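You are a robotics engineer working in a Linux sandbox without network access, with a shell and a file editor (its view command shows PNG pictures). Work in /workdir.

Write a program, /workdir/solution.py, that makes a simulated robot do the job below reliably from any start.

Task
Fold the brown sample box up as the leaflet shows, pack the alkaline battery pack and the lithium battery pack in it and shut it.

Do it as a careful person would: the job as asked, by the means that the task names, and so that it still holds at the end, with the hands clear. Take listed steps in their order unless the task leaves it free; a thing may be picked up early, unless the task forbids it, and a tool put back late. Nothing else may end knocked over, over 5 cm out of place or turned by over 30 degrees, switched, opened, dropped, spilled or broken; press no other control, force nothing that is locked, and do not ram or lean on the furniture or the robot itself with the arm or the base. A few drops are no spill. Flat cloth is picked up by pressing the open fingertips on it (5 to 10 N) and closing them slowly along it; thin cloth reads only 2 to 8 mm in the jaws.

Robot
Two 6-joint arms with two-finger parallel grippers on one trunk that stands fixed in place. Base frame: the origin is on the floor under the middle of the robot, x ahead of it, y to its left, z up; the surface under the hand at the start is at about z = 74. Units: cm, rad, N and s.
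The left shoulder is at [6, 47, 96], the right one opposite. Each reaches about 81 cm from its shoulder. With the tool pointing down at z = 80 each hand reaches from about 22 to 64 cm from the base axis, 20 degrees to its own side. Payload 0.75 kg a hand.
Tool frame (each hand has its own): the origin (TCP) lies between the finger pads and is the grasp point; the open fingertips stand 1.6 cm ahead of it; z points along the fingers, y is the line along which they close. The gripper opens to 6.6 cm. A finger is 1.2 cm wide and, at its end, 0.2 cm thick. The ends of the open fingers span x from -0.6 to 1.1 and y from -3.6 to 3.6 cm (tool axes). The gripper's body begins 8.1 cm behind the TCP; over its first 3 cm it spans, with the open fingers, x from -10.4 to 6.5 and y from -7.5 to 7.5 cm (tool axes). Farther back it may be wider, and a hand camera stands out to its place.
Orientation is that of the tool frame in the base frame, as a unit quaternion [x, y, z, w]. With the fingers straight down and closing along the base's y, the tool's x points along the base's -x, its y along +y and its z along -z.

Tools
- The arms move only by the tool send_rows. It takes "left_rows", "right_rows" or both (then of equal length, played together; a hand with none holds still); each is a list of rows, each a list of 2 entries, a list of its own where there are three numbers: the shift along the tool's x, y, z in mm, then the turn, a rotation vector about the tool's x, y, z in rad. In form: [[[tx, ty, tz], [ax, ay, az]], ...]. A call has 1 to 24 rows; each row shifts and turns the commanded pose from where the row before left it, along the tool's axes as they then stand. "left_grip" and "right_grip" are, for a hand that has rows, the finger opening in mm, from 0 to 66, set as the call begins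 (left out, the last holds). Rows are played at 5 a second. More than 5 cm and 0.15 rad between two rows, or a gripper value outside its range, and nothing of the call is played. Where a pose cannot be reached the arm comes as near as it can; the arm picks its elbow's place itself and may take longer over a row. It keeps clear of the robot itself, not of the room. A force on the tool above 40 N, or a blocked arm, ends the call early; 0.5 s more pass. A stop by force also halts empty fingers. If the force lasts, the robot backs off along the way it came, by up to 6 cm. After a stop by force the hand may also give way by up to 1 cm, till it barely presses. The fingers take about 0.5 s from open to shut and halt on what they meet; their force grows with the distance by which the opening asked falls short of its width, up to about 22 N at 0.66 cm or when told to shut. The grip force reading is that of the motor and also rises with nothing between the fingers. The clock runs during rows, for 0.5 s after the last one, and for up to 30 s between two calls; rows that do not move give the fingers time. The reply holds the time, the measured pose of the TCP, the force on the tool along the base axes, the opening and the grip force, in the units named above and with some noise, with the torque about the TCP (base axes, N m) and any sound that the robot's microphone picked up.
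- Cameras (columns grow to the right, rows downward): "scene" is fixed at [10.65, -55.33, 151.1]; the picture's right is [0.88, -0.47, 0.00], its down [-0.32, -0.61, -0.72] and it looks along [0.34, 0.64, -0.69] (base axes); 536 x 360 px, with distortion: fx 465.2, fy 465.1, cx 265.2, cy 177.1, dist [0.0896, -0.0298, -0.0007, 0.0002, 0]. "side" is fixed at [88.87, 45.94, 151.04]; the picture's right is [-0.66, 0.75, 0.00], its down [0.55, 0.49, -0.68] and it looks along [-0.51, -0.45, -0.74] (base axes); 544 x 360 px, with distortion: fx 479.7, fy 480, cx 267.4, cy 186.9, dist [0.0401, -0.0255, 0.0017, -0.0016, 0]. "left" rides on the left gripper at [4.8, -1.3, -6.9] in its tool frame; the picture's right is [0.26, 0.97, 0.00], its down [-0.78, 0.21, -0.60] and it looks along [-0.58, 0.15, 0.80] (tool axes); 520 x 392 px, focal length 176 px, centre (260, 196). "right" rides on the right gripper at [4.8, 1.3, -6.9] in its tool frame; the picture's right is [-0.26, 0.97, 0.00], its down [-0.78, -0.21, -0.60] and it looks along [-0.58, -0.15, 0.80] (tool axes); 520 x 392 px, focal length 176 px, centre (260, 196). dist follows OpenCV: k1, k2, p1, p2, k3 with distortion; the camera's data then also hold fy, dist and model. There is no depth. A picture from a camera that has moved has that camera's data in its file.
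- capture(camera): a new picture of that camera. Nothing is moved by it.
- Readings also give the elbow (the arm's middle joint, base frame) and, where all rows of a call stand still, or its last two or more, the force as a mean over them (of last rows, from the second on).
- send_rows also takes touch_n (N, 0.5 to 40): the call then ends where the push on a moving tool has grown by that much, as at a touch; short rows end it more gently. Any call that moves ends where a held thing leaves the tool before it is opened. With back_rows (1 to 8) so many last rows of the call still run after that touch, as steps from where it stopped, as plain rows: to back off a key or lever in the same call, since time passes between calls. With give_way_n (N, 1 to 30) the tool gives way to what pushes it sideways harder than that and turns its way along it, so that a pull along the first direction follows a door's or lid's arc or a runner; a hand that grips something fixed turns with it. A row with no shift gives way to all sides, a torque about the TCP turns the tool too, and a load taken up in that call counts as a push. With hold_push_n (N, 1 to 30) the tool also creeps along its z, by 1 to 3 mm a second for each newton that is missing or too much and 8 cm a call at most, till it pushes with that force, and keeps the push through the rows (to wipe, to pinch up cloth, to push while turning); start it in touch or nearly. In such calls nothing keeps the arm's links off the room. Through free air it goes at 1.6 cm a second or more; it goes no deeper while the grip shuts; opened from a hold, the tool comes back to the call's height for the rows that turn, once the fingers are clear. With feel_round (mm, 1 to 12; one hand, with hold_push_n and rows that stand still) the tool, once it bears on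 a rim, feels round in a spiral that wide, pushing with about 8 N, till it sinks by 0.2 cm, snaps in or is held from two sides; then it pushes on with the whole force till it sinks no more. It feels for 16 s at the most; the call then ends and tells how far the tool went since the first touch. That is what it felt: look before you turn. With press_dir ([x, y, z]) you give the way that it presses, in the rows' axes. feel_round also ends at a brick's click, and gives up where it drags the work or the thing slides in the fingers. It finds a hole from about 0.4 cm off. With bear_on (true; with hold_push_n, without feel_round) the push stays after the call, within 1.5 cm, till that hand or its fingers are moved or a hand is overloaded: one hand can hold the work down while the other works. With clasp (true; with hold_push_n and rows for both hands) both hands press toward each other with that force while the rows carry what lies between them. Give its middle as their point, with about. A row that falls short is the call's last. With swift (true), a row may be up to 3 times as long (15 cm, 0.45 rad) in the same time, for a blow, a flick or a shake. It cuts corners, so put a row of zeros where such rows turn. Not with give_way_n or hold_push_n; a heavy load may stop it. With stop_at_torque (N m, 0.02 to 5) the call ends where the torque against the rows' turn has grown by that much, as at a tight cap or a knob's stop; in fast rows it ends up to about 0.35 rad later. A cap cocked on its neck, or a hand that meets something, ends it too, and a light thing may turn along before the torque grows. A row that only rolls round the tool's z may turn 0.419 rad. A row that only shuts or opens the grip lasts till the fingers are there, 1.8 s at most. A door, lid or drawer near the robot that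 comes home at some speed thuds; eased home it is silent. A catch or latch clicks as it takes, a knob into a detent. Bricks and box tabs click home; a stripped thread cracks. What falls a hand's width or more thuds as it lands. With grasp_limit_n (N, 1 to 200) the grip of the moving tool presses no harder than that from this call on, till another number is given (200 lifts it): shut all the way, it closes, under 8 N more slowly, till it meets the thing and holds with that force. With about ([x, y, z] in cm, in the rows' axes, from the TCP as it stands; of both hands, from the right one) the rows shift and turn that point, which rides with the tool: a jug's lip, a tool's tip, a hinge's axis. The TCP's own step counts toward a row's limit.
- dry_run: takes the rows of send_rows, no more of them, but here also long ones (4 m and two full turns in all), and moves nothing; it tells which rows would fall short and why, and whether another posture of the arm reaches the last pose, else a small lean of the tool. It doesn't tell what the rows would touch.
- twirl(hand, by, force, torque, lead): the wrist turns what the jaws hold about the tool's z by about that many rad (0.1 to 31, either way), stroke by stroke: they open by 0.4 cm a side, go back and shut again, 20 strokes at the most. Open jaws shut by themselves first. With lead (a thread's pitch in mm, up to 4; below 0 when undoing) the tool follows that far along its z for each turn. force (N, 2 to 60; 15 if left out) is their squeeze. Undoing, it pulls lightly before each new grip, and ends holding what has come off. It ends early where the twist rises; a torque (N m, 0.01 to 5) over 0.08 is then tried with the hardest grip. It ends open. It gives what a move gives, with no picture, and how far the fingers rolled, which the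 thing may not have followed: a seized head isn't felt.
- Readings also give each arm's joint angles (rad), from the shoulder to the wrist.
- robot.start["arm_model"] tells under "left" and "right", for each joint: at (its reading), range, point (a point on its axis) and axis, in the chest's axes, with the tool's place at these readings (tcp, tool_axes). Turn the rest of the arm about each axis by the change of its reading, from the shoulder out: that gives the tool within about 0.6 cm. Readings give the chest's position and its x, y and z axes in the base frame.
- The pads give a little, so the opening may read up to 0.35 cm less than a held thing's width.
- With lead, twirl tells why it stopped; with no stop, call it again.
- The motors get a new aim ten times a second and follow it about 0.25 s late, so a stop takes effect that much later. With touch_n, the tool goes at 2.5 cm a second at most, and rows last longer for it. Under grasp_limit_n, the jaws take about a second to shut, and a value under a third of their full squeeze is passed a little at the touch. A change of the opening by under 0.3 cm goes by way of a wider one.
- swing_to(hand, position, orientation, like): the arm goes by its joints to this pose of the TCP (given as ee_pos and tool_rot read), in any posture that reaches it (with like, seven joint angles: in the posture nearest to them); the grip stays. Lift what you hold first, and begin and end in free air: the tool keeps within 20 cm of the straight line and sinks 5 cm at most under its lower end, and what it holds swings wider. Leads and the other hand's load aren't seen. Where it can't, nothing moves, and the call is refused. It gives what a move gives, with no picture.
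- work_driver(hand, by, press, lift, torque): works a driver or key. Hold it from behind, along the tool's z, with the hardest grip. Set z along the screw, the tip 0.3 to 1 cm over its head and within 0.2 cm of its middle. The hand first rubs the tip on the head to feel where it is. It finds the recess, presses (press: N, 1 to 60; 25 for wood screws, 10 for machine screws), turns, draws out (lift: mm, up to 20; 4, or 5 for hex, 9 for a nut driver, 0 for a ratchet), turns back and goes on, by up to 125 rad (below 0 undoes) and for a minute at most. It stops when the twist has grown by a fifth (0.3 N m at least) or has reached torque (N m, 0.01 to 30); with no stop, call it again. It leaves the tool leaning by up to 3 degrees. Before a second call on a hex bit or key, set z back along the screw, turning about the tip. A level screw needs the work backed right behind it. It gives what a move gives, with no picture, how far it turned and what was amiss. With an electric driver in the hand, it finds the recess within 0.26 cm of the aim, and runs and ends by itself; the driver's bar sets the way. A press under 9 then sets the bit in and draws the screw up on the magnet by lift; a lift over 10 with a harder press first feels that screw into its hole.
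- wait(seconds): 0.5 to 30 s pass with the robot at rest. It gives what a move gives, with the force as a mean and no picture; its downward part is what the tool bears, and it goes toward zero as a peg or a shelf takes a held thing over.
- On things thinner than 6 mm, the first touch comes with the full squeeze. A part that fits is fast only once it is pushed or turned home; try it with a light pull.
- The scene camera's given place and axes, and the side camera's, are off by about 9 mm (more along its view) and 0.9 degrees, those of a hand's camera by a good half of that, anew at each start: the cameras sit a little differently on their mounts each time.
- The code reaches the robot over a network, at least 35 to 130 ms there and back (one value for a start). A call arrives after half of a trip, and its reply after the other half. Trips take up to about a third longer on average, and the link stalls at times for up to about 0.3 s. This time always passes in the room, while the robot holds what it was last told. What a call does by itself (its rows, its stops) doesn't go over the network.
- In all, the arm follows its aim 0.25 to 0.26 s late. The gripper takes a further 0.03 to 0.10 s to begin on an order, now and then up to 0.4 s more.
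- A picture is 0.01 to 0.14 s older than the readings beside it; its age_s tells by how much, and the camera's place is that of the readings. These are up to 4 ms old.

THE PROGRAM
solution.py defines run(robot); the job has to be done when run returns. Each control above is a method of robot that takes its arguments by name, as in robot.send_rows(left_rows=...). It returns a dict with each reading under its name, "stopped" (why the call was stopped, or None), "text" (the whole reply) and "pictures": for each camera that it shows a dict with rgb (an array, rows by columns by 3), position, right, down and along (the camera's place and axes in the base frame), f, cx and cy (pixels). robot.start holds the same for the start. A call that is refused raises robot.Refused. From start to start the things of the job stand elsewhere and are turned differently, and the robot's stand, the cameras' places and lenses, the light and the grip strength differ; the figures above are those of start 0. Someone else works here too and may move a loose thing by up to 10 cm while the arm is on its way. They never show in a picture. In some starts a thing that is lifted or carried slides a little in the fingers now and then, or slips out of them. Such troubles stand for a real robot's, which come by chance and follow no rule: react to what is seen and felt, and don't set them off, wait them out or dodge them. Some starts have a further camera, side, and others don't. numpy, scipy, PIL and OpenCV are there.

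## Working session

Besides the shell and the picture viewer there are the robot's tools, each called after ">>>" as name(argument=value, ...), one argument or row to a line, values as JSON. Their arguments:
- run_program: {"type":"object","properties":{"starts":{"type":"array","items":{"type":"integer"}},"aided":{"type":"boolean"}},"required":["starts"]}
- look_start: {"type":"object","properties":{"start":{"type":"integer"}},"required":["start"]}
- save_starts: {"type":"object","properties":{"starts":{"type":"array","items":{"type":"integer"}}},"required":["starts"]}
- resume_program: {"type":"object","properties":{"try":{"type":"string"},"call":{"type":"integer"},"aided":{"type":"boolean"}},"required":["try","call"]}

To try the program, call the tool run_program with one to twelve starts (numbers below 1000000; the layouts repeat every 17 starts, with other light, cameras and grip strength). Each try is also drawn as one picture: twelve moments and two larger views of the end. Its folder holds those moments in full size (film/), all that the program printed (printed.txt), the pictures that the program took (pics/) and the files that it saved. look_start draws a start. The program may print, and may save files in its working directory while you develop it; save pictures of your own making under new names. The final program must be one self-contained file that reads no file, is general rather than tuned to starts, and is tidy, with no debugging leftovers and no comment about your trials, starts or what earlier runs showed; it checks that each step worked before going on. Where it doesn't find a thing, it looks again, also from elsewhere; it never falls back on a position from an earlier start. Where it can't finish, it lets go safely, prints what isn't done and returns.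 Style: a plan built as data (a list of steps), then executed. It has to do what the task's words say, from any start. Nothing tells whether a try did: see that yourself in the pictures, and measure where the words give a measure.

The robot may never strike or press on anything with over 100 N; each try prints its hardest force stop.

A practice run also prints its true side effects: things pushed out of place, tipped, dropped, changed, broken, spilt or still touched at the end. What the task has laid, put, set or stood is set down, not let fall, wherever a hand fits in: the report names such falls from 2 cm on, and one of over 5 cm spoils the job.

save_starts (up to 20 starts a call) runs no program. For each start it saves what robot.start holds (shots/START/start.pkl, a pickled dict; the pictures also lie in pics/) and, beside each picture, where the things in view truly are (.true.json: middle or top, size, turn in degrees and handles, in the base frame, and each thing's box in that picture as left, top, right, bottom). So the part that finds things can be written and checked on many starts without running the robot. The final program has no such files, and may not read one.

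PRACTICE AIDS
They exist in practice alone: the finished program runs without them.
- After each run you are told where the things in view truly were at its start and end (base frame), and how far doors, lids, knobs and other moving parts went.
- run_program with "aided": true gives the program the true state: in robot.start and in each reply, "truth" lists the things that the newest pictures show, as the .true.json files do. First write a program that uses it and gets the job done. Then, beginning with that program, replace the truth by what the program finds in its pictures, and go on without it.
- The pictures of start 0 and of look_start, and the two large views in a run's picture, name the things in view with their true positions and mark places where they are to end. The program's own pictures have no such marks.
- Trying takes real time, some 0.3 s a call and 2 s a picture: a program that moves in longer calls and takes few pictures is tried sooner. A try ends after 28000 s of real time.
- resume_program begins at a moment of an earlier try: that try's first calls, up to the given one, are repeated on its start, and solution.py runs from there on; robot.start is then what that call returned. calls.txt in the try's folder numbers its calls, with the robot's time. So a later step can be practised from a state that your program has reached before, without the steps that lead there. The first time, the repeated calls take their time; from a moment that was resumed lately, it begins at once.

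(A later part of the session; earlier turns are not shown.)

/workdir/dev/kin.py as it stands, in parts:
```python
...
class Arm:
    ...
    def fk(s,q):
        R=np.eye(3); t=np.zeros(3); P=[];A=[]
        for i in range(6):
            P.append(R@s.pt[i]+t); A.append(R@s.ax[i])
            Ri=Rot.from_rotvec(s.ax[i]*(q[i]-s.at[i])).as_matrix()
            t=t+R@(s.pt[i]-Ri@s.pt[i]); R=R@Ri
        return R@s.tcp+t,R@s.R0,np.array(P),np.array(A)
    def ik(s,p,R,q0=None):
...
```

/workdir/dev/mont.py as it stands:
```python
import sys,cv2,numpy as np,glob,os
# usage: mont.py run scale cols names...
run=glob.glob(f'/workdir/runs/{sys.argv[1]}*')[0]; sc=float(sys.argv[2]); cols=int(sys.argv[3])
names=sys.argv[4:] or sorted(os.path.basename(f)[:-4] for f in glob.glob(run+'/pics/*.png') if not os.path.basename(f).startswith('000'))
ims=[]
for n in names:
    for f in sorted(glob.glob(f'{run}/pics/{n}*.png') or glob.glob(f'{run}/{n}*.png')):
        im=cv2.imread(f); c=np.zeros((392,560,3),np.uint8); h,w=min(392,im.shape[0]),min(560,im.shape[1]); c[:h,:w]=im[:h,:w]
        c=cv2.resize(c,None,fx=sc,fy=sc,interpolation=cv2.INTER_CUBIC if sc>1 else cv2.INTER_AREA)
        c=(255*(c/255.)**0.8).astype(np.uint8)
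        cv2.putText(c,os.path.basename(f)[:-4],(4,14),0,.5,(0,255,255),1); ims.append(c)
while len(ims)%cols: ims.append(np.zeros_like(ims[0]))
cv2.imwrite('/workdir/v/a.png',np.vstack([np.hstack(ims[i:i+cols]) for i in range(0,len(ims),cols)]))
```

>>> run_program(
  starts=[6,14,2],
  aided=true,
)

```text
start 6: the program ran to its end; ended at 82 s after 90 calls; force stops 0; side effects: none; picture: runs/004_start6/film.png
truly, at the start (base frame, cm): brown sample box middle [43.4, -2.2, 74.1], turned -176.0 degrees; alkaline battery pack middle [34.4, 30.0, 74.9], turned 106.0 degrees; brown sample box inside top [43.4, -2.4, 74.3], turned -176.0 degrees; lithium battery pack middle [49.7, 22.7, 74.9], turned 64.0 degrees; brown sample box right side middle [33.4, -2.9, 74.1], turned to 0.0 degrees (shut 90.0, open 0.0); brown sample box right front ear middle [32.7, 6.6, 74.1], turned to 0.0 degrees (shut 90.0, open 0.0); brown sample box right back ear middle [34.1, -12.3, 74.1], turned to 0.0 degrees (shut 90.0, open 0.0); brown sample box front wall middle [42.7, 7.3, 74.1], turned to -0.0 degrees (shut 90.0, open 0.0); brown sample box back wall middle [44.1, -11.7, 74.1], turned to -0.0 degrees (shut 90.0, open 0.0); brown sample box wall top middle [42.6, 9.5, 74.1], turned to 0.0 degrees (shut 90.0, open 0.0); brown sample box inner wall middle [42.4, 11.6, 74.1], turned to 0.0 degrees (shut 90.0, open 0.0); brown sample box left side middle [53.4, -1.5, 74.1], turned to 0.0 degrees (shut 90.0, open 0.0); brown sample box right lid wing middle [35.7, -21.6, 74.1], turned to 0.0 degrees (shut 90.0, open 0.0); yellow t-shirt middle [61.5, 42.0, 75.1], its own corners (two of the hem, then the upper outer ends) [[73.5, 44.4, 75.3], [73.3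, 37.8, 74.9], [64.7, 35.0, 74.9], [64.8, 49.2, 75.1]], the middle of its top edge [74.0, 42.2, 74.8], 27% lying open; brown sample box lid middle [44.8, -20.7, 74.1], turned to -0.0 degrees (shut 90.0, open 0.0); brown sample box left front ear middle [52.7, 8.1, 74.1], turned to 0.0 degrees (shut 90.0, open 0.0)
truly, at the end (base frame, cm): brown sample box middle [43.4, -2.2, 74.1], turned -176.0 degrees; alkaline battery pack middle [34.4, 30.0, 74.9], turned 106.0 degrees; brown sample box inside top [43.4, -2.4, 74.3], turned -176.0 degrees; lithium battery pack middle [49.7, 22.7, 74.9], turned 64.0 degrees; brown sample box front wall middle [42.7, 7.3, 74.1], turned to -0.0 degrees (shut 90.0, open 0.0); brown sample box right side middle [33.4, -2.9, 74.1], turned to 0.0 degrees (shut 90.0, open 0.0); brown sample box left side middle [53.4, -1.5, 74.1], turned to 0.0 degrees (shut 90.0, open 0.0); brown sample box back wall middle [44.1, -11.7, 74.1], turned to -0.0 degrees (shut 90.0, open 0.0); brown sample box wall top middle [42.6, 9.5, 74.1], turned to 0.0 degrees (shut 90.0, open 0.0); brown sample box inner wall middle [42.4, 11.6, 74.1], turned to 0.0 degrees (shut 90.0, open 0.0); brown sample box right front ear middle [32.7, 6.6, 74.1], turned to 0.0 degrees (shut 90.0, open 0.0); brown sample box left front ear middle [52.7, 8.1, 74.1], turned to 0.0 degrees (shut 90.0, open 0.0); brown sample box right back ear middle [34.1, -12.3, 74.1], turned to 0.0 degrees (shut 90.0, open 0.0); brown sample box left back ear middle [54.1, -10.9, 74.1], turned to 0.0 degrees (shut 90.0, open 0.0); brown sample box lid middle [44.8, -20.7, 74.1], turned to -0.0 degrees (shut 90.0, open 0.0); brown sample box right lid wing middle [35.7, -21.6, 74.1], turned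 to 0.0 degrees (shut 90.0, open 0.0)
truly, parts that move: brown sample box right side turns from 90 (shut) to 0 (open) degrees: 0 at the start, 0 to 0 on the way, 0 at the end; brown sample box right front ear turns from 90 (shut) to 0 (open) degrees: 0 at the start, 0 to 0 on the way, 0 at the end; brown sample box right back ear turns from 90 (shut) to 0 (open) degrees: 0 at the start, 0 to 0 on the way, 0 at the end; brown sample box front wall turns from 90 (shut) to 0 (open) degrees: -0 at the start, -0 to -0 on the way, -0 at the end; brown sample box back wall turns from 90 (shut) to 0 (open) degrees: -0 at the start, -0 to -0 on the way, -0 at the end; brown sample box wall top turns from 90 (shut) to 0 (open) degrees: 0 at the start, 0 to 0 on the way, 0 at the end; brown sample box inner wall turns from 90 (shut) to 0 (open) degrees: 0 at the start, 0 to 0 on the way, 0 at the end; brown sample box left side turns from 90 (shut) to 0 (open) degrees: 0 at the start, 0 to 0 on the way, 0 at the end
4 ] err [0.23 0.14 0.51] rot [-0.02 -0.41 -0.05] F [-1.3, 1.2, 4.0] w 6.6 None []
left cmd [36.21 12.08 81.8 ] err [ 0.22  0.2  -0.01] rot [ 0.23 -0.46 -0.02] F [-2.4, 2.9, 0.5] w 6.6 None []
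left cmd [36.21 12.08 82.2 ] err [ 0.1   0.32 -0.51] rot [0.67 0.01 0.21] F [-1.6, 2.2, -2.1] w 6.6 None []
left cmd [36.21 12.08 82.6 ] err [-0.1   0.46 -1.01] rot [1.09 0.53 0.02] F [-1.5, 1.3, -5.3] w 6.6 None []
left cmd [36.21 12.08 83.  ] err [-0.21  0.58 -1.45] rot [1.54 0.96 0.09] F [0.3, 0.3, -6.6] w 6.6 None []
left cmd [36.21 12.08 83.4 ] err [-0.21  0.58 -1.57] rot [1.61 1.05 0.07] F [-0.9, 0.3, -6.8] w 6.6 None []
left cmd [46.64 12.78 81.4 ] err [0.04 0.06 0.27] rot [ 0.23 -0.34  0.57] F [-10.6, 5.6, 1.8] w 6.6 None []
left cmd [42.56 10.24 78.53] err [-0.06  0.63 -1.49] rot [ 1.26  1.27 -0.27] F [10.0, -8.0, -4.7] w 6.6 None []
left cmd [37.55 -3.71 81.32] err [0.12 0.43 0.07] rot [ 0.76 -0.28 -0.08] F [-6.8, 8.4, 4.7] w 6.6 None []
left cmd [39.55 -3.71 81.32] err [-0.    0.16  0.17] rot [ 0.33 -0.51 -0.01] F [-9.5, 10.9, 2.1] w 6.6 None []
left cmd [39.55 -1.71 81.32] err [-0.36  0.4  -2.2 ] rot [ 2.02  1.08 -0.34] F [10.5, -10.9, -5.2] w 6.6 None []
left cmd [39.55 -1.71 83.32] err [-0.37  0.49 -2.38] rot [ 2.1   1.05 -0.16] F [1.7, -1.2, -7.0] w 6.6 None []
left cmd [37.55 -1.71 83.32] err [ 0.09  0.56 -2.  ] rot [ 2.12  0.72 -0.14] F [10.5, -10.6, -4.4] w 6.6 None []
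left cmd [37.55 -3.71 83.32] err [0.26 0.36 0.11] rot [ 0.43 -0.57  0.09] F [-8.4, 10.1, 2.3] w 6.6 None []
left cmd [37.55 -3.71 81.32] err [0.19 0.22 0.21] rot [ 0.58 -0.36  0.2 ] F [-4.8, 6.5, 4.5] w 6.6 None []
left cmd [37.55 -3.71 81.72] err [ 0.18  0.18 -0.2 ] rot [ 0.51 -0.29  0.17] F [-2.7, 4.1, 2.2] w 6.6 None []
left cmd [37.55 -3.71 82.12] err [ 0.14  0.27 -0.68] rot [ 0.84 -0.15  0.05] F [-6.1, 8.3, -0.3] w 6.6 None []
left cmd [37.55 -3.71 82.52] err [ 0.03  0.39 -1.13] rot [ 1.27  0.08 -0.02] F [-3.9, 5.9, -1.6] w 6.6 None []
left cmd [37.55 -3.71 82.92] err [-0.02  0.43 -1.56] rot [ 1.53  0.33 -0.02] F [-4.2, 3.6, -4.0] w 6.6 None []
left cmd [37.55 -3.71 83.32] err [-0.05  0.53 -1.98] rot [ 1.79  0.59 -0.01] F [-0.4, 1.1, -4.2] w 6.6 None []
left cmd [43.4  -1.3  90.32] err [-0.34  0.27 -2.75] rot [ 2.17  1.6  -0.32] F [0.0, 0.0, -6.1] w 0.0 None []
left cmd [43.4  -1.3  90.32] err [-0.25  0.28 -2.57] rot [ 2.12  1.49 -0.38] F [-0.1, -0.5, -6.0] w 0.0 None []
left cmd [43.4  -1.3  90.32] err [-0.26  0.27 -2.54] rot [ 2.1   1.47 -0.46] F [4.0, -3.9, 1.4] w 2.99 None []

start 14: the program ran to its end; ended at 82 s after 90 calls; force stops 0; side effects: none; picture: runs/004_start14/film.png
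truly, at the start (base frame, cm): brown sample box middle [43.9, -6.1, 74.1], turned -163.0 degrees; alkaline battery pack middle [42.9, 31.2, 74.9], turned -132.0 degrees; brown sample box inside top [43.9, -6.2, 74.3], turned -163.0 degrees; lithium battery pack middle [38.2, 16.3, 74.9], turned -77.0 degrees; brown sample box right side middle [34.3, -9.1, 74.1], turned to 0.0 degrees (shut 90.0, open 0.0); brown sample box right front ear middle [31.5, 0.1, 74.1], turned to 0.0 degrees (shut 90.0, open 0.0); brown sample box right back ear middle [37.2, -18.1, 74.1], turned to 0.0 degrees (shut 90.0, open 0.0); brown sample box front wall middle [41.0, 3.0, 74.1], turned to -0.0 degrees (shut 90.0, open 0.0); brown sample box wall top middle [40.4, 5.1, 74.1], turned to 0.0 degrees (shut 90.0, open 0.0); brown sample box inner wall middle [39.7, 7.2, 74.1], turned to 0.0 degrees (shut 90.0, open 0.0); brown sample box back wall middle [46.7, -15.2, 74.1], turned to -0.0 degrees (shut 90.0, open 0.0); brown sample box left front ear middle [50.5, 6.1, 74.1], turned to 0.0 degrees (shut 90.0, open 0.0); brown sample box right lid wing middle [40.9, -26.7, 74.1], turned to 0.0 degrees (shut 90.0, open 0.0); brown sample box left side middle [53.4, -3.1, 74.1], turned to 0.0 degrees (shut 90.0, open 0.0); brown sample box lid middle [49.4, -23.7, 74.1], turned to -0.0 degrees (shut 90.0, open 0.0); yellow t-shirt middle [66.5, 41.9, 75.1], its own corners (two of the hem, then the upper outer ends) [[78.5, 44.3, 75.3], [78.3, 37.8, 74.9], [69.7, 34.9, 74.9], [69.8, 49.2, 75.1]], the middle of its top edge [79.0, 42.2, 74.8], 27% lying open
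truly, at the end (base frame, cm): brown sample box middle [43.9, -6.1, 74.1], turned -163.0 degrees; alkaline battery pack middle [42.9, 31.2, 74.9], turned -132.0 degrees; brown sample box inside top [43.9, -6.2, 74.3], turned -163.0 degrees; lithium battery pack middle [38.2, 16.3, 74.9], turned -77.0 degrees; brown sample box front wall middle [41.0, 3.0, 74.1], turned to -0.0 degrees (shut 90.0, open 0.0); brown sample box left side middle [53.4, -3.1, 74.1], turned to 0.0 degrees (shut 90.0, open 0.0); brown sample box right side middle [34.3, -9.1, 74.1], turned to 0.0 degrees (shut 90.0, open 0.0); brown sample box back wall middle [46.7, -15.2, 74.1], turned to -0.0 degrees (shut 90.0, open 0.0); brown sample box wall top middle [40.4, 5.1, 74.1], turned to 0.0 degrees (shut 90.0, open 0.0); brown sample box inner wall middle [39.7, 7.2, 74.1], turned to 0.0 degrees (shut 90.0, open 0.0); brown sample box left front ear middle [50.5, 6.1, 74.1], turned to 0.0 degrees (shut 90.0, open 0.0); brown sample box right front ear middle [31.5, 0.1, 74.1], turned to 0.0 degrees (shut 90.0, open 0.0); brown sample box left back ear middle [56.2, -12.1, 74.1], turned to 0.0 degrees (shut 90.0, open 0.0); brown sample box right back ear middle [37.2, -18.1, 74.1], turned to 0.0 degrees (shut 90.0, open 0.0); brown sample box lid middle [49.4, -23.7, 74.1], turned to -0.0 degrees (shut 90.0, open 0.0); brown sample box left lid wing middle [58.2, -21.3, 74.1], turned to 0.0 degrees (shut 90.0, open 0.0)
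truly, parts that move: brown sample box right side turns from 90 (shut) to 0 (open) degrees: 0 at the start, 0 to 0 on the way, 0 at the end; brown sample box right front ear turns from 90 (shut) to 0 (open) degrees: 0 at the start, 0 to 0 on the way, 0 at the end; brown sample box right back ear turns from 90 (shut) to 0 (open) degrees: 0 at the start, 0 to 0 on the way, 0 at the end; brown sample box front wall turns from 90 (shut) to 0 (open) degrees: -0 at the start, -0 to -0 on the way, -0 at the end; brown sample box wall top turns from 90 (shut) to 0 (open) degrees: 0 at the start, 0 to 0 on the way, 0 at the end; brown sample box inner wall turns from 90 (shut) to 0 (open) degrees: 0 at the start, 0 to 0 on the way, 0 at the end; brown sample box back wall turns from 90 (shut) to 0 (open) degrees: -0 at the start, -0 to -0 on the way, -0 at the end; brown sample box left front ear turns from 90 (shut) to 0 (open) degrees: 0 at the start, 0 to 0 on the way, 0 at the end
 81.4 ] err [0.21 0.1  0.49] rot [ 0.04 -0.28  0.09] F [-1.7, 3.8, 4.2] w 6.6 None []
left cmd [33.84  6.27 81.8 ] err [ 0.22  0.09 -0.01] rot [ 0.26 -0.17  0.08] F [-1.9, 3.7, 0.6] w 6.6 None []
left cmd [33.84  6.27 82.2 ] err [ 0.12  0.22 -0.5 ] rot [0.66 0.13 0.01] F [-0.8, 0.4, -2.7] w 6.6 None []
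left cmd [33.84  6.27 82.6 ] err [-0.01  0.35 -0.95] rot [1.03 0.44 0.03] F [-0.3, 0.1, -4.1] w 6.6 None []
left cmd [33.84  6.27 83.  ] err [-0.13  0.48 -1.43] rot [1.53 0.93 0.02] F [1.5, -0.8, -6.4] w 6.6 None []
left cmd [33.84  6.27 83.4 ] err [-0.17  0.52 -1.58] rot [1.72 0.96 0.  ] F [-0.3, 0.4, -7.6] w 6.6 None []
left cmd [43.86  9.19 81.4 ] err [-0.13 -0.06  0.4 ] rot [-0.1  -0.13  0.52] F [-8.7, 6.9, 3.0] w 6.6 None []
left cmd [40.39  5.85 78.53] err [ 0.31 -0.1   0.71] rot [-0.46 -0.56  0.08] F [0.5, 0.4, 3.0] w 6.6 None []
left cmd [38.75 -8.86 81.32] err [0.2  0.3  0.08] rot [ 0.76 -0.39  0.12] F [-10.1, 12.2, 2.3] w 6.6 None []
left cmd [40.75 -8.86 81.32] err [-0.03 -0.01  0.16] rot [ 0.07 -0.26 -0.01] F [-11.3, 13.3, 2.6] w 6.6 None []
left cmd [40.75 -6.86 81.32] err [-0.25  0.36 -2.47] rot [ 1.94  1.01 -0.31] F [12.1, -14.5, -5.8] w 6.6 None []
left cmd [40.75 -6.86 83.32] err [-0.23  0.38 -2.64] rot [ 1.84  1.   -0.06] F [3.4, -6.3, -6.3] w 6.6 None []
left cmd [38.75 -6.86 83.32] err [ 0.1   0.55 -2.41] rot [ 1.94  0.9  -0.11] F [11.1, -13.9, -4.0] w 6.6 None []
left cmd [38.75 -8.86 83.32] err [0.25 0.3  0.12] rot [ 0.07 -0.36  0.2 ] F [-10.2, 13.0, 1.1] w 6.6 None []
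left cmd [38.75 -8.86 81.32] err [0.32 0.19 0.37] rot [ 0.25 -0.39  0.12] F [-3.7, 5.5, 3.4] w 6.6 None []
left cmd [38.75 -8.86 81.72] err [ 0.31  0.18 -0.06] rot [ 0.23 -0.26 -0.01] F [-3.5, 4.8, 2.0] w 6.6 None []
left cmd [38.75 -8.86 82.12] err [ 0.26  0.27 -0.53] rot [ 0.58 -0.21  0.15] F [-3.8, 5.2, -0.8] w 6.6 None []
left cmd [38.75 -8.86 82.52] err [ 0.15  0.35 -0.99] rot [0.84 0.2  0.11] F [-4.7, 7.7, -1.7] w 6.6 None []
left cmd [38.75 -8.86 82.92] err [ 0.14  0.36 -1.27] rot [1.17 0.38 0.14] F [-5.5, 7.0, -2.1] w 6.6 None []
left cmd [38.75 -8.86 83.32] err [ 0.06  0.46 -1.69] rot [1.51 0.51 0.01] F [-4.1, 4.9, -3.2] w 6.6 None []
left cmd [43.9  -5.2  90.32] err [-0.26  0.18 -2.94] rot [2.2  1.92 0.17] F [-0.1, -0.8, -5.6] w 0.0 None []
left cmd [43.9  -5.2  90.32] err [-0.25  0.16 -2.74] rot [ 2.02  1.85 -0.06] F [-0.3, -0.1, -5.1] w 0.0 None []
left cmd [43.9  -5.2  90.32] err [-0.15  0.09 -2.42] rot [ 1.79  1.41 -0.1 ] F [14.9, -16.2, -2.3] w 3.0 None []

start 2: the program ran to its end; ended at 88 s after 90 calls; force stops 0; side effects: none; picture: runs/004_start2/film.png
truly, at the start (base frame, cm): brown sample box middle [42.9, -11.7, 74.1], turned 178.0 degrees; alkaline battery pack middle [36.4, 9.3, 74.9], turned -173.0 degrees; brown sample box inside top [42.9, -11.9, 74.3], turned 178.0 degrees; lithium battery pack middle [54.0, 10.8, 74.9], turned 22.0 degrees; brown sample box right side middle [32.9, -11.3, 74.1], turned to 0.0 degrees (shut 90.0, open 0.0); brown sample box right back ear middle [32.5, -20.7, 74.1], turned to 0.0 degrees (shut 90.0, open 0.0); brown sample box right front ear middle [33.3, -1.7, 74.1], turned to 0.0 degrees (shut 90.0, open 0.0); brown sample box inner wall middle [43.5, 2.1, 74.1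], turned to 0.0 degrees (shut 90.0, open 0.0); brown sample box wall top middle [43.4, 0.0, 74.1], turned to 0.0 degrees (shut 90.0, open 0.0); brown sample box back wall middle [42.5, -21.2, 74.1], turned to -0.0 degrees (shut 90.0, open 0.0); brown sample box front wall middle [43.3, -2.2, 74.1], turned to -0.0 degrees (shut 90.0, open 0.0); brown sample box right lid wing middle [33.0, -30.1, 74.1], turned to 0.0 degrees (shut 90.0, open 0.0); brown sample box lid middle [42.1, -30.2, 74.1], turned to -0.0 degrees (shut 90.0, open 0.0); brown sample box left side middle [52.9, -12.1, 74.1], turned to 0.0 degrees (shut 90.0, open 0.0); brown sample box left back ear middle [52.5, -21.6, 74.1], turned to 0.0 degrees (shut 90.0, open 0.0); brown sample box left front ear middle [53.3, -2.6, 74.1], turned to 0.0 degrees (shut 90.0, open 0.0)
truly, at the end (base frame, cm): brown sample box middle [42.9, -11.7, 74.1], turned 178.0 degrees; alkaline battery pack middle [40.4, 14.1, 74.9], turned -174.0 degrees; brown sample box inside top [42.9, -11.9, 74.3], turned 178.0 degrees; lithium battery pack middle [54.0, 10.8, 74.9], turned 22.0 degrees; brown sample box front wall middle [43.3, -2.2, 74.1], turned to -0.0 degrees (shut 90.0, open 0.0); brown sample box right side middle [32.9, -11.3, 74.1], turned to 0.0 degrees (shut 90.0, open 0.0); brown sample box back wall middle [42.5, -21.2, 74.1], turned to -0.0 degrees (shut 90.0, open 0.0); brown sample box left side middle [52.9, -12.1, 74.1], turned to 0.0 degrees (shut 90.0, open 0.0); brown sample box wall top middle [43.4, 0.0, 74.1], turned to 0.0 degrees (shut 90.0, open 0.0); brown sample box inner wall middle [43.5, 2.1, 74.1], turned to 0.0 degrees (shut 90.0, open 0.0); brown sample box right front ear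 middle [33.3, -1.7, 74.1], turned to 0.0 degrees (shut 90.0, open 0.0); brown sample box left front ear middle [53.3, -2.6, 74.1], turned to 0.0 degrees (shut 90.0, open 0.0); brown sample box right back ear middle [32.5, -20.7, 74.1], turned to 0.0 degrees (shut 90.0, open 0.0); brown sample box left back ear middle [52.5, -21.6, 74.1], turned to 0.0 degrees (shut 90.0, open 0.0); box leaflet middle [64.2, -18.7, 87.3], turned -94.0 degrees; brown sample box lid middle [42.1, -30.2, 74.1], turned to -0.0 degrees (shut 90.0, open 0.0)
truly, parts that move: brown sample box right side turns from 90 (shut) to 0 (open) degrees: 0 at the start, 0 to 0 on the way, 0 at the end; brown sample box right back ear turns from 90 (shut) to 0 (open) degrees: 0 at the start, 0 to 0 on the way, 0 at the end; brown sample box right front ear turns from 90 (shut) to 0 (open) degrees: 0 at the start, 0 to 0 on the way, 0 at the end; brown sample box inner wall turns from 90 (shut) to 0 (open) degrees: 0 at the start, 0 to 0 on the way, 0 at the end; brown sample box wall top turns from 90 (shut) to 0 (open) degrees: 0 at the start, 0 to 0 on the way, 0 at the end; brown sample box back wall turns from 90 (shut) to 0 (open) degrees: -0 at the start, -0 to -0 on the way, -0 at the end; brown sample box front wall turns from 90 (shut) to 0 (open) degrees: -0 at the start, -0 to -0 on the way, -0 at the end; brown sample box right lid wing turns from 90 (shut) to 0 (open) degrees: 0 at the start, 0 to 0 on the way, 0 at the end
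6 None []
left cmd [37.17  3.23 81.8 ] err [ 0.17 -0.09  0.34] rot [-0.48 -0.24 -0.1 ] F [-0.9, 2.2, 1.3] w 6.6 None []
left cmd [37.17  3.23 82.2 ] err [ 0.03  0.02 -0.17] rot [ 0.06  0.12 -0.01] F [0.7, 1.0, -1.1] w 6.6 None []
left cmd [37.17  3.23 82.6 ] err [-0.09  0.14 -0.63] rot [ 0.45  0.41 -0.07] F [-1.1, 2.5, -2.7] w 6.6 None []
left cmd [37.17  3.23 83.  ] err [-0.22  0.24 -1.11] rot [ 0.89  0.82 -0.07] F [-0.9, 1.7, -3.5] w 6.6 None []
left cmd [37.17  3.23 83.4 ] err [-0.26  0.32 -1.52] rot [ 1.11  1.07 -0.21] F [1.2, 0.1, -5.8] w 6.6 None []
left cmd [47.61  2.88 81.4 ] err [-0.22 -0.24  0.42] rot [-0.33 -0.06  0.35] F [-14.3, 11.8, 1.8] w 6.6 None []
left cmd [43.32  0.77 78.53] err [-0.37  0.3  -1.74] rot [ 0.93  1.42 -0.38] F [14.6, -13.5, -5.5] w 6.6 None []
left cmd [ 36.83 -12.59  81.32] err [0.02 0.12 0.32] rot [ 0.51 -0.07 -0.23] F [-10.7, 16.5, 2.0] w 6.6 None []
left cmd [ 38.83 -12.59  81.32] err [-0.27 -0.04  0.41] rot [-0.16 -0.18 -0.03] F [-12.7, 18.3, 1.2] w 6.6 None []
left cmd [ 38.83 -10.59  81.32] err [-0.47  0.25 -2.36] rot [ 1.69  0.91 -0.36] F [12.4, -19.6, -5.2] w 6.6 None []
left cmd [ 38.83 -10.59  83.32] err [-0.48  0.42 -2.73] rot [ 1.86  1.13 -0.18] F [1.7, -3.5, -6.0] w 6.6 None []
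left cmd [ 36.83 -10.59  83.32] err [-0.09  0.34 -2.22] rot [ 1.69  0.6  -0.27] F [12.5, -17.2, -5.1] w 6.6 None []
left cmd [ 36.83 -12.59  83.32] err [0.21 0.18 0.44] rot [-0.16 -0.33  0.02] F [-12.1, 18.2, 0.8] w 6.6 None []
left cmd [ 36.83 -12.59  81.32] err [ 0.22 -0.03  0.66] rot [-0.08 -0.41  0.04] F [-3.2, 6.1, 4.3] w 6.6 None []
left cmd [ 36.83 -12.59  81.72] err [ 0.2  -0.04  0.25] rot [-0.16 -0.33  0.02] F [-5.3, 10.0, 1.5] w 6.6 None []
left cmd [ 36.83 -12.59  82.12] err [ 0.1   0.06 -0.23] rot [ 0.17 -0.15  0.05] F [-5.9, 9.9, 0.5] w 6.6 None []
left cmd [ 36.83 -12.59  82.52] err [ 0.03  0.15 -0.65] rot [ 0.58  0.05 -0.1 ] F [-8.1, 12.8, -0.6] w 6.6 None []
left cmd [ 36.83 -12.59  82.92] err [ 0.01  0.18 -1.04] rot [ 0.84  0.15 -0.05] F [-1.6, 4.1, -0.8] w 6.6 None []
left cmd [ 36.83 -12.59  83.32] err [-0.1   0.27 -1.5 ] rot [ 1.1   0.36 -0.2 ] F [-0.8, 1.6, -3.2] w 6.6 None []
left cmd [ 42.9  -10.8   90.32] err [-0.18 -0.2   0.28] rot [-0.08 -0.46 -0.11] F [-11.3, 13.9, -1.0] w 0.0 None []
left cmd [ 42.9  -10.8   90.32] err [-0.16 -0.21  0.37] rot [-0.19 -0.41 -0.21] F [-11.0, 13.1, -0.3] w 0.0 None []
left cmd [ 42.9  -10.8   90.32] err [-0.15 -0.24  0.33] rot [ 0.09 -0.17 -0.29] F [-4.7, 4.9, 1.9] w 3.0 None []
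```

```bash
ls /workdir/runs/*/
```

```text
/workdir/runs/002_start1/:
calls.txt
film
film.png
pics
printed.txt
solution.py

/workdir/runs/003_start6/:
calls.txt
film
film.png
pics
printed.txt
solution.py

/workdir/runs/004_start14/:
calls.txt
film
film.png
log.pkl
pics
printed.txt
solution.py

/workdir/runs/004_start2/:
calls.txt
film
film.png
log.pkl
pics
printed.txt
solution.py

/workdir/runs/004_start6/:
calls.txt
film
film.png
log.pkl
pics
printed.txt
solution.py
```

```bash
cd /workdir/dev; cat > an1.py <<'E'
import pickle,numpy as np,sys
from kin import *
np.set_printoptions(precision=2,suppress=True,linewidth=200)
K=[0,1,3,4,5,6]
for run,h in [('004_start6','left'),('004_start14','right')]:
    d=pickle.load(open(f'../runs/{run}/log.pkl','rb')); L=d['log']; N=d['notes']
    a=Arm(L[0][2]['arm_model'][h]); prev=None
    print(run,h)
    for i in sorted(N):
        if h+'_rows' not in L[i][1]: continue
        r=L[i][2]; qm=np.array(r[h+'_joint angles'])[K]
        qc,e=a.ik(*N[i][h],qm)
        fe=a.fk(qm)[0]-r[h+'_ee_pos']
        if prev is not None: print(i,'dq',np.degrees(qc-prev),'err',np.degrees(qm-qc),'q',np.round(qm[1:3],2),'fk',np.abs(fe).max().round(2))
        prev=qc
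E
python3 an1.py
```

```text
004_start6 left
52 dq [ 12.37  20.56 -27.77  -6.61  -0.74  17.74] err [-0.02 -0.23  0.15 -0.85 -0.21  0.5 ] q [0.73 1.2 ] fk 0.03
54 dq [ -1.44 -18.54  45.84   7.64 -27.1   -1.86] err [ 0.05  1.98 -0.83 -1.1   0.3   0.76] q [0.44 1.98] fk 0.04
56 dq [-2.01  1.93 -3.61 -1.46  2.17 -0.01] err [ 0.05 -0.06  0.32 -0.44 -0.39  0.48] q [0.44 1.94] fk 0.05
57 dq [-2.28 -1.68  3.15  3.21 -0.12 -5.32] err [ 0.04  1.57 -0.48 -0.85 -0.15  0.59] q [0.44 1.98] fk 0.05
58 dq [-0.   -2.75 -0.5  -4.45  2.52  4.91] err [-0.19  1.68  0.14 -0.29 -0.15 -0.19] q [0.4  1.98] fk 0.01
59 dq [ 1.99 -2.09  3.65  1.08 -2.09  0.37] err [-0.46  1.59 -0.42 -0.68  0.34 -0.16] q [0.36 2.03] fk 0.03
60 dq [ 2.3   1.83 -3.19 -3.1   0.12  5.18] err [-0.3  -0.35  0.59 -0.45  0.11  0.05] q [0.36 2.  ] fk 0.03
61 dq [ 0.    2.77  0.5   4.72 -2.6  -5.12] err [-0.3  -0.71 -0.02 -0.98  0.18  0.64] q [0.4  1.99] fk 0.06
62 dq [-0.   -0.57 -0.08 -1.02  0.5   1.1 ] err [-0.3  -0.03  0.06 -0.37 -0.38 -0.06] q [0.4  1.99] fk 0.08
63 dq [ 0.   -0.56 -0.09 -0.98  0.51  1.06] err [-0.18  0.53  0.15 -0.59 -0.43  0.31] q [0.4  1.99] fk 0.02
64 dq [-0.   -0.55 -0.1  -0.94  0.52  1.02] err [-0.18  1.09  0.25 -0.62 -0.2   0.15] q [0.4  1.99] fk 0.02
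65 dq [-0.   -0.55 -0.11 -0.9   0.53  0.99] err [-0.18  1.63  0.36 -0.52 -0.27  0.2 ] q [0.4  1.99] fk 0.03
66 dq [-0.   -0.54 -0.12 -0.87  0.54  0.95] err [-0.18  1.77  0.37 -0.45 -0.41  0.05] q [0.39 1.99] fk 0.02
68 dq [-13.28  21.12 -34.63  -1.41  32.96 -36.24] err [ 0.09 -0.55  0.44 -0.47 -0.36  0.88] q [0.72 1.39] fk 0.05
70 dq [ 10.18  -2.39   7.74 -14.85 -13.11  33.05] err [-0.46  1.84 -0.42 -0.29  0.49 -0.37] q [0.72 1.51] fk 0.0
72 dq [11.17  4.15 -8.67 17.94 -8.06 -2.31] err [-0.12 -0.53  0.45 -1.33  0.24  0.85] q [0.75 1.37] fk 0.05
74 dq [-1.73  2.27 -4.5  -1.04  2.68  0.2 ] err [ 0.07 -0.51  0.54 -0.8  -0.26  0.42] q [0.79 1.3 ] fk 0.03
75 dq [-1.48 -2.67  5.3   2.57 -1.33 -4.22] err [ 0.17  2.16 -0.35 -1.08  0.15  0.63] q [0.79 1.37] fk 0.07
76 dq [-0.   -2.08 -0.38 -1.9   1.96  2.42] err [ 0.17  2.18  0.15 -0.78 -0.26  0.22] q [0.76 1.37] fk 0.03
77 dq [ 1.74 -2.25  4.34  0.96 -2.57 -0.09] err [-0.26  2.15 -0.53 -1.23  0.42  0.31] q [0.72 1.44] fk 0.03
78 dq [ 1.46  2.67 -5.14 -2.5   1.25  4.08] err [-0.23 -0.46  0.43 -0.85 -0.26  0.24] q [0.72 1.36] fk 0.04
79 dq [ 0.    2.07  0.38  1.91 -1.99 -2.39] err [-0.12 -0.3  -0.06 -1.44  0.35  1.14] q [0.76 1.36] fk 0.04
80 dq [-0.   -0.43 -0.05 -0.39  0.39  0.49] err [-0.06  0.12 -0.12 -0.94 -0.15  0.54] q [0.76 1.36] fk 0.06
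81 dq [-0.   -0.42 -0.07 -0.39  0.39  0.48] err [-0.06  0.6  -0.06 -0.95 -0.14  0.46] q [0.76 1.36] fk 0.03
82 dq [-0.   -0.41 -0.08 -0.38  0.4   0.48] err [-0.06  1.02  0.02 -0.97 -0.02  0.38] q [0.76 1.36] fk 0.04
83 dq [-0.   -0.41 -0.09 -0.38  0.4   0.47] err [-0.06  1.42  0.05 -0.94 -0.14  0.31] q [0.76 1.36] fk 0.02
84 dq [-0.   -0.4  -0.1  -0.37  0.41  0.47] err [-0.06  1.77  0.15 -0.85 -0.38  0.35] q [0.76 1.36] fk 0.02
004_start14 right
6 dq [ 17.1    8.38  -5.9   -0.3  -11.48  13.12] err [-0.15 -0.76  0.86  0.66  0.23 -0.54] q [0.56 1.51] fk 0.04
8 dq [ -7.23  -1.33  13.8   -0.4    2.96 -26.41] err [ 0.26  0.46 -0.74  0.78  0.14 -0.02] q [0.55 1.73] fk 0.03
10 dq [-1.27  2.52 -4.83 -1.33  2.42  0.82] err [ 0.21 -0.57  0.48  0.79  0.12 -0.44] q [0.58 1.66] fk 0.05
11 dq [ 2.18  1.48 -2.85 -0.4   0.07  2.81] err [-0.14 -0.44  0.35  0.8   0.16 -0.43] q [0.61 1.61] fk 0.05
12 dq [-0.   -2.22 -0.5  -1.21  2.21  2.  ] err [-0.02  1.78  0.33  0.75  0.08 -0.43] q [0.61 1.6 ] fk 0.02
13 dq [ 1.32 -2.62  4.85  1.1  -2.44 -0.54] err [-0.26  1.65 -0.4   0.51  0.51 -0.23] q [0.56 1.67] fk 0.07
14 dq [-2.24 -1.54  2.83  0.4   0.02 -2.81] err [ 0.15  1.58 -0.53  0.51  0.38 -0.11] q [0.53 1.72] fk 0.02
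15 dq [ 0.    2.38  0.49  1.45 -2.28 -2.27] err [ 0.09 -0.63 -0.45  0.49  0.66 -0.25] q [0.53 1.73] fk 0.02
16 dq [-0.   -0.49 -0.08 -0.3   0.45  0.46] err [ 0.09 -0.02 -0.37  0.79  0.21 -0.59] q [0.54 1.73] fk 0.02
17 dq [-0.   -0.48 -0.09 -0.29  0.45  0.46] err [ 0.09  0.46 -0.17  0.74  0.16 -0.42] q [0.54 1.73] fk 0.06
18 dq [-0.   -0.48 -0.1  -0.29  0.46  0.45] err [ 0.09  0.94 -0.19  0.75  0.1  -0.47] q [0.54 1.73] fk 0.05
19 dq [-0.   -0.47 -0.11 -0.29  0.46  0.45] err [ 0.09  1.41 -0.08  0.86  0.04 -0.58] q [0.54 1.73] fk 0.03
20 dq [-0.   -0.46 -0.12 -0.28  0.47  0.45] err [ 0.09  1.64  0.04  0.74  0.21 -0.51] q [0.53 1.73] fk 0.01
22 dq [  0.69  10.63 -15.4   -5.92 -12.47  37.12] err [-0.14 -0.45  0.48  0.53  0.76 -0.22] q [0.68 1.47] fk 0.11
24 dq [-23.3  -11.81  22.65   8.15  10.17 -46.16] err [ 0.29  1.62 -0.4   1.21  0.16 -0.35] q [0.51 1.85] fk 0.05
26 dq [  3.94  12.91 -26.89 -12.24   9.04  16.88] err [-0.15 -0.46  0.99  1.25 -0.23 -0.95] q [0.7 1.4] fk 0.01
28 dq [-0.43  3.57 -6.91 -0.87  3.16  1.31] err [ 0.16 -0.37  0.8   1.08 -0.24 -0.83] q [0.76 1.28] fk 0.06
29 dq [ 2.15  0.8  -1.54 -0.18 -0.16  2.35] err [-0.21 -0.36  0.62  1.09  0.04 -0.78] q [0.78 1.25] fk 0.06
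30 dq [-0.   -1.82 -0.7  -0.57  2.28  1.22] err [-0.1   1.57  0.75  1.08 -0.12 -0.79] q [0.78 1.24] fk 0.03
31 dq [ 0.51 -3.72  7.04  0.76 -3.2  -1.14] err [-0.21  2.02 -0.27  0.78  0.38 -0.45] q [0.72 1.35] fk 0.02
32 dq [-2.23 -0.78  1.46  0.17  0.25 -2.4 ] err [ 0.25  2.06 -0.36  0.73  0.02 -0.35] q [0.71 1.37] fk 0.03
33 dq [ 0.    1.95  0.66  0.68 -2.33 -1.34] err [ 0.13  0.05 -0.21  0.85  0.46 -0.55] q [0.71 1.38] fk 0.05
34 dq [-0.   -0.4  -0.11 -0.14  0.46  0.27] err [ 0.13  0.45 -0.1   0.99  0.   -0.88] q [0.71 1.38] fk 0.03
35 dq [-0.   -0.4  -0.12 -0.14  0.46  0.27] err [ 0.13  0.85  0.02  1.13 -0.06 -0.86] q [0.71 1.38] fk 0.03
36 dq [-0.   -0.39 -0.13 -0.14  0.47  0.27] err [ 0.13  1.24  0.15  1.15 -0.13 -0.96] q [0.71 1.38] fk 0.01
37 dq [-0.   -0.38 -0.14 -0.13  0.47  0.27] err [ 0.13  1.62  0.29  1.11 -0.14 -0.82] q [0.71 1.38] fk 0.03
38 dq [-0.   -0.38 -0.15 -0.13  0.48  0.27] err [ 0.13  2.    0.45  1.13 -0.1  -0.86] q [0.71 1.38] fk 0.04
40 dq [ 37.38  -3.47  13.24   7.33 -25.32  25.36] err [-0.24 -0.66  0.39  0.22  0.42 -0.33] q [0.6  1.61] fk 0.07
42 dq [ -7.37  16.05 -29.     1.95  12.08  -2.96] err [ 0.14 -0.49  0.4   0.04  0.09 -0.01] q [0.88 1.11] fk 0.03
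```

```bash
cd /workdir/dev; python3 mont.py 004_start6 0.62 5
```

```text
(no output)
```

View /workdir/v/a.png

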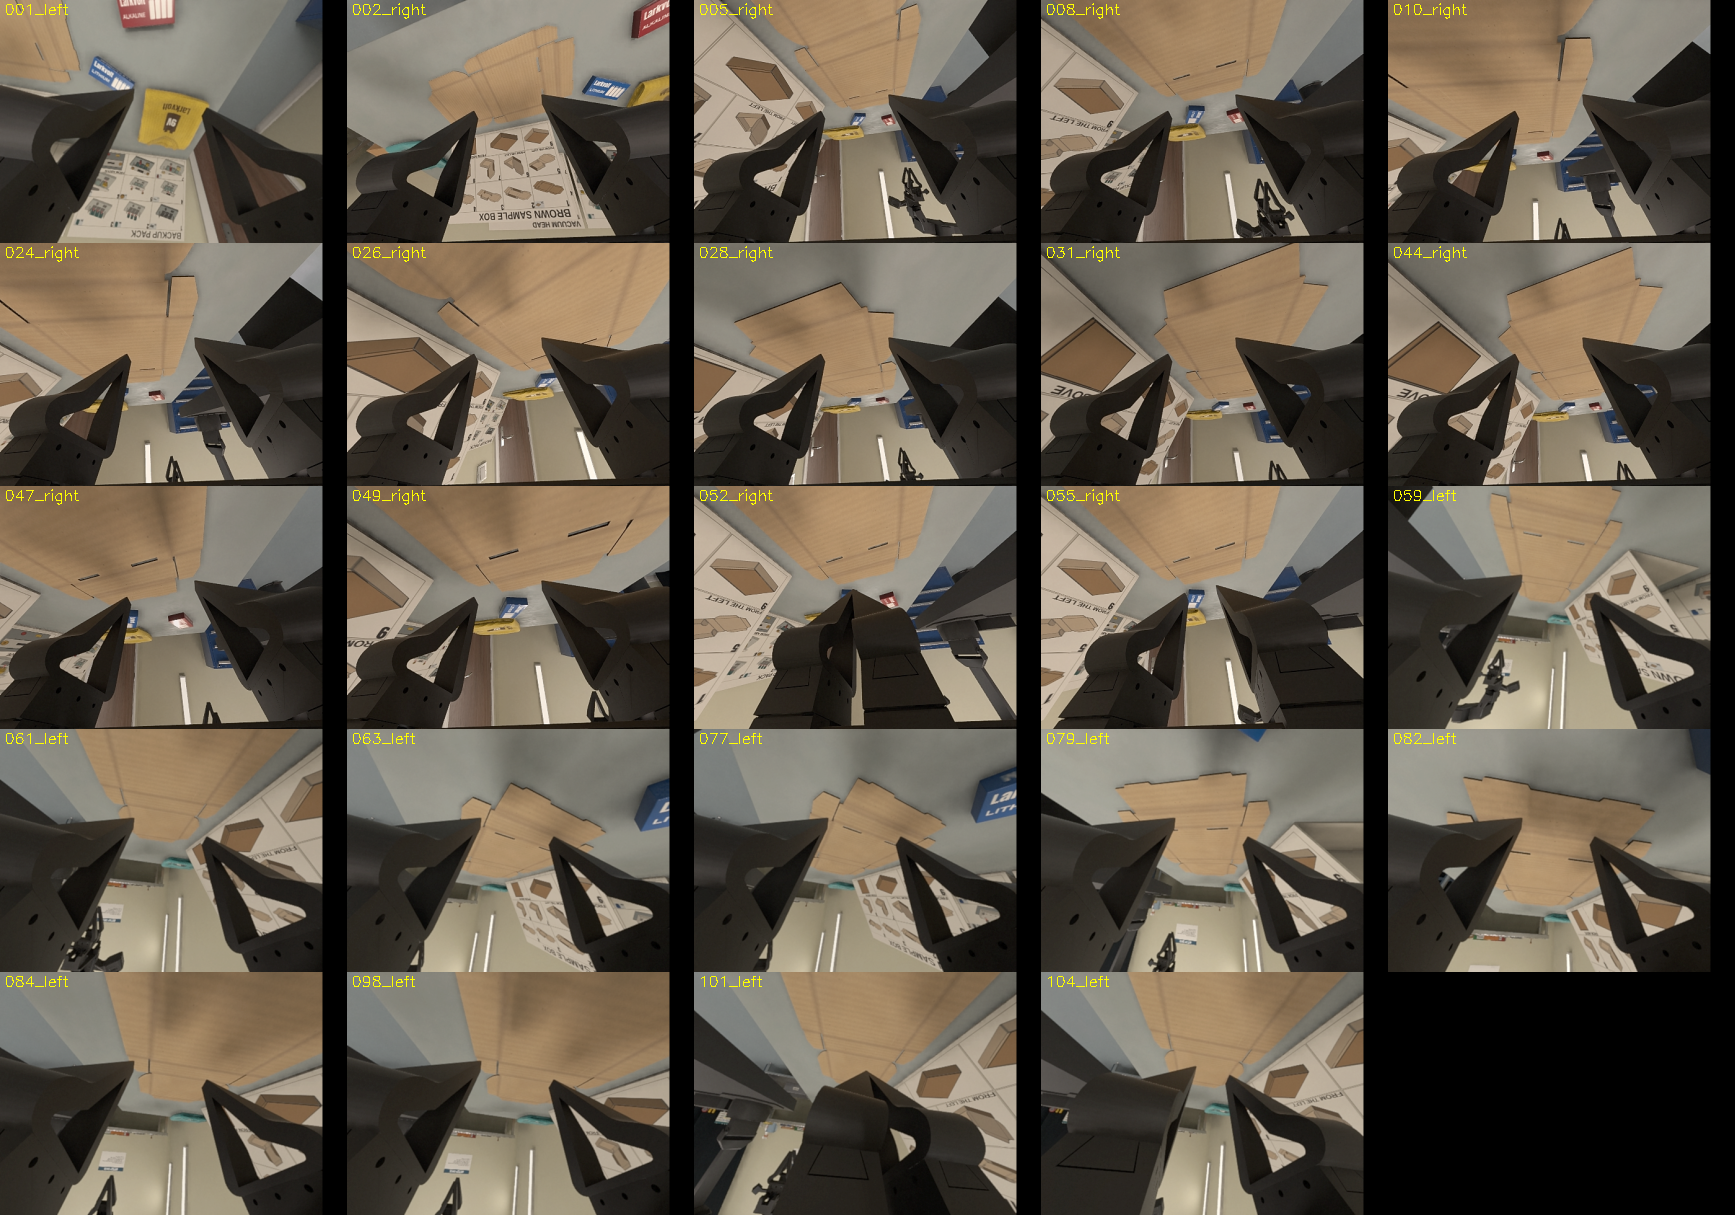

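```bash
cd /workdir/dev; cat > vis0.py <<'E'
import numpy as np, cv2, pickle, json, glob
def project(cam,P):
    d=np.asarray(P,float)-cam['position']
    x,y,z=d@np.array(cam['right']),d@np.array(cam['down']),d@np.array(cam['along'])
    x=x/z;y=y/z
    if 'dist' in cam:
        k1,k2,p1,p2,k3=cam['dist']; r=x*x+y*y; g=1+k1*r+k2*r*r+k3*r**3
        x,y=x*g+2*p1*x*y+p2*(r+2*x*x),y*g+p1*(r+2*y*y)+2*p2*x*y
    return np.stack([cam['cx']+cam['f']*x,cam['cy']+cam.get('fy',cam['f'])*y],-1)
def truth_of(i):
    T={}
    for f in glob.glob(f'/workdir/shots/{i}/pics/*.true.json'):
        for t in json.load(open(f))['things']: T[t['name']]=t
    return T
def boxpose(T):
    t=T['brown sample box']; a=np.radians(t['yaw'])
    return np.array([*t['centre'][:2],74.0]),np.array([[np.cos(a),-np.sin(a),0],[np.sin(a),np.cos(a),0],[0,0,1]])
def ortho(cam,c,B,s=20):
    Y,X=np.meshgrid(np.arange(-18,31,1/s),np.arange(-14,14,1/s))
    P=np.stack([X,Y,0*X+.25],-1)@B.T+c
    uv=project(cam,P).astype(np.float32)
    return cv2.remap(cam['rgb'],uv[...,0],uv[...,1],cv2.INTER_CUBIC)[...,::-1]
E
python3 - <<'E'
from vis0 import *
ims=[]
for i,cam in [(0,'side'),(13,'scene'),(11,'scene'),(6,'scene')]:
    s=pickle.load(open(f'../shots/{i}/start.pkl','rb')); c,B=boxpose(truth_of(i))
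    ims.append(ortho(s['pictures'][cam],c,B,18))
cv2.imwrite('../v/a.png',np.vstack([np.hstack(ims[:2]),np.hstack(ims[2:])]))
E
```

```text
(no output)
```

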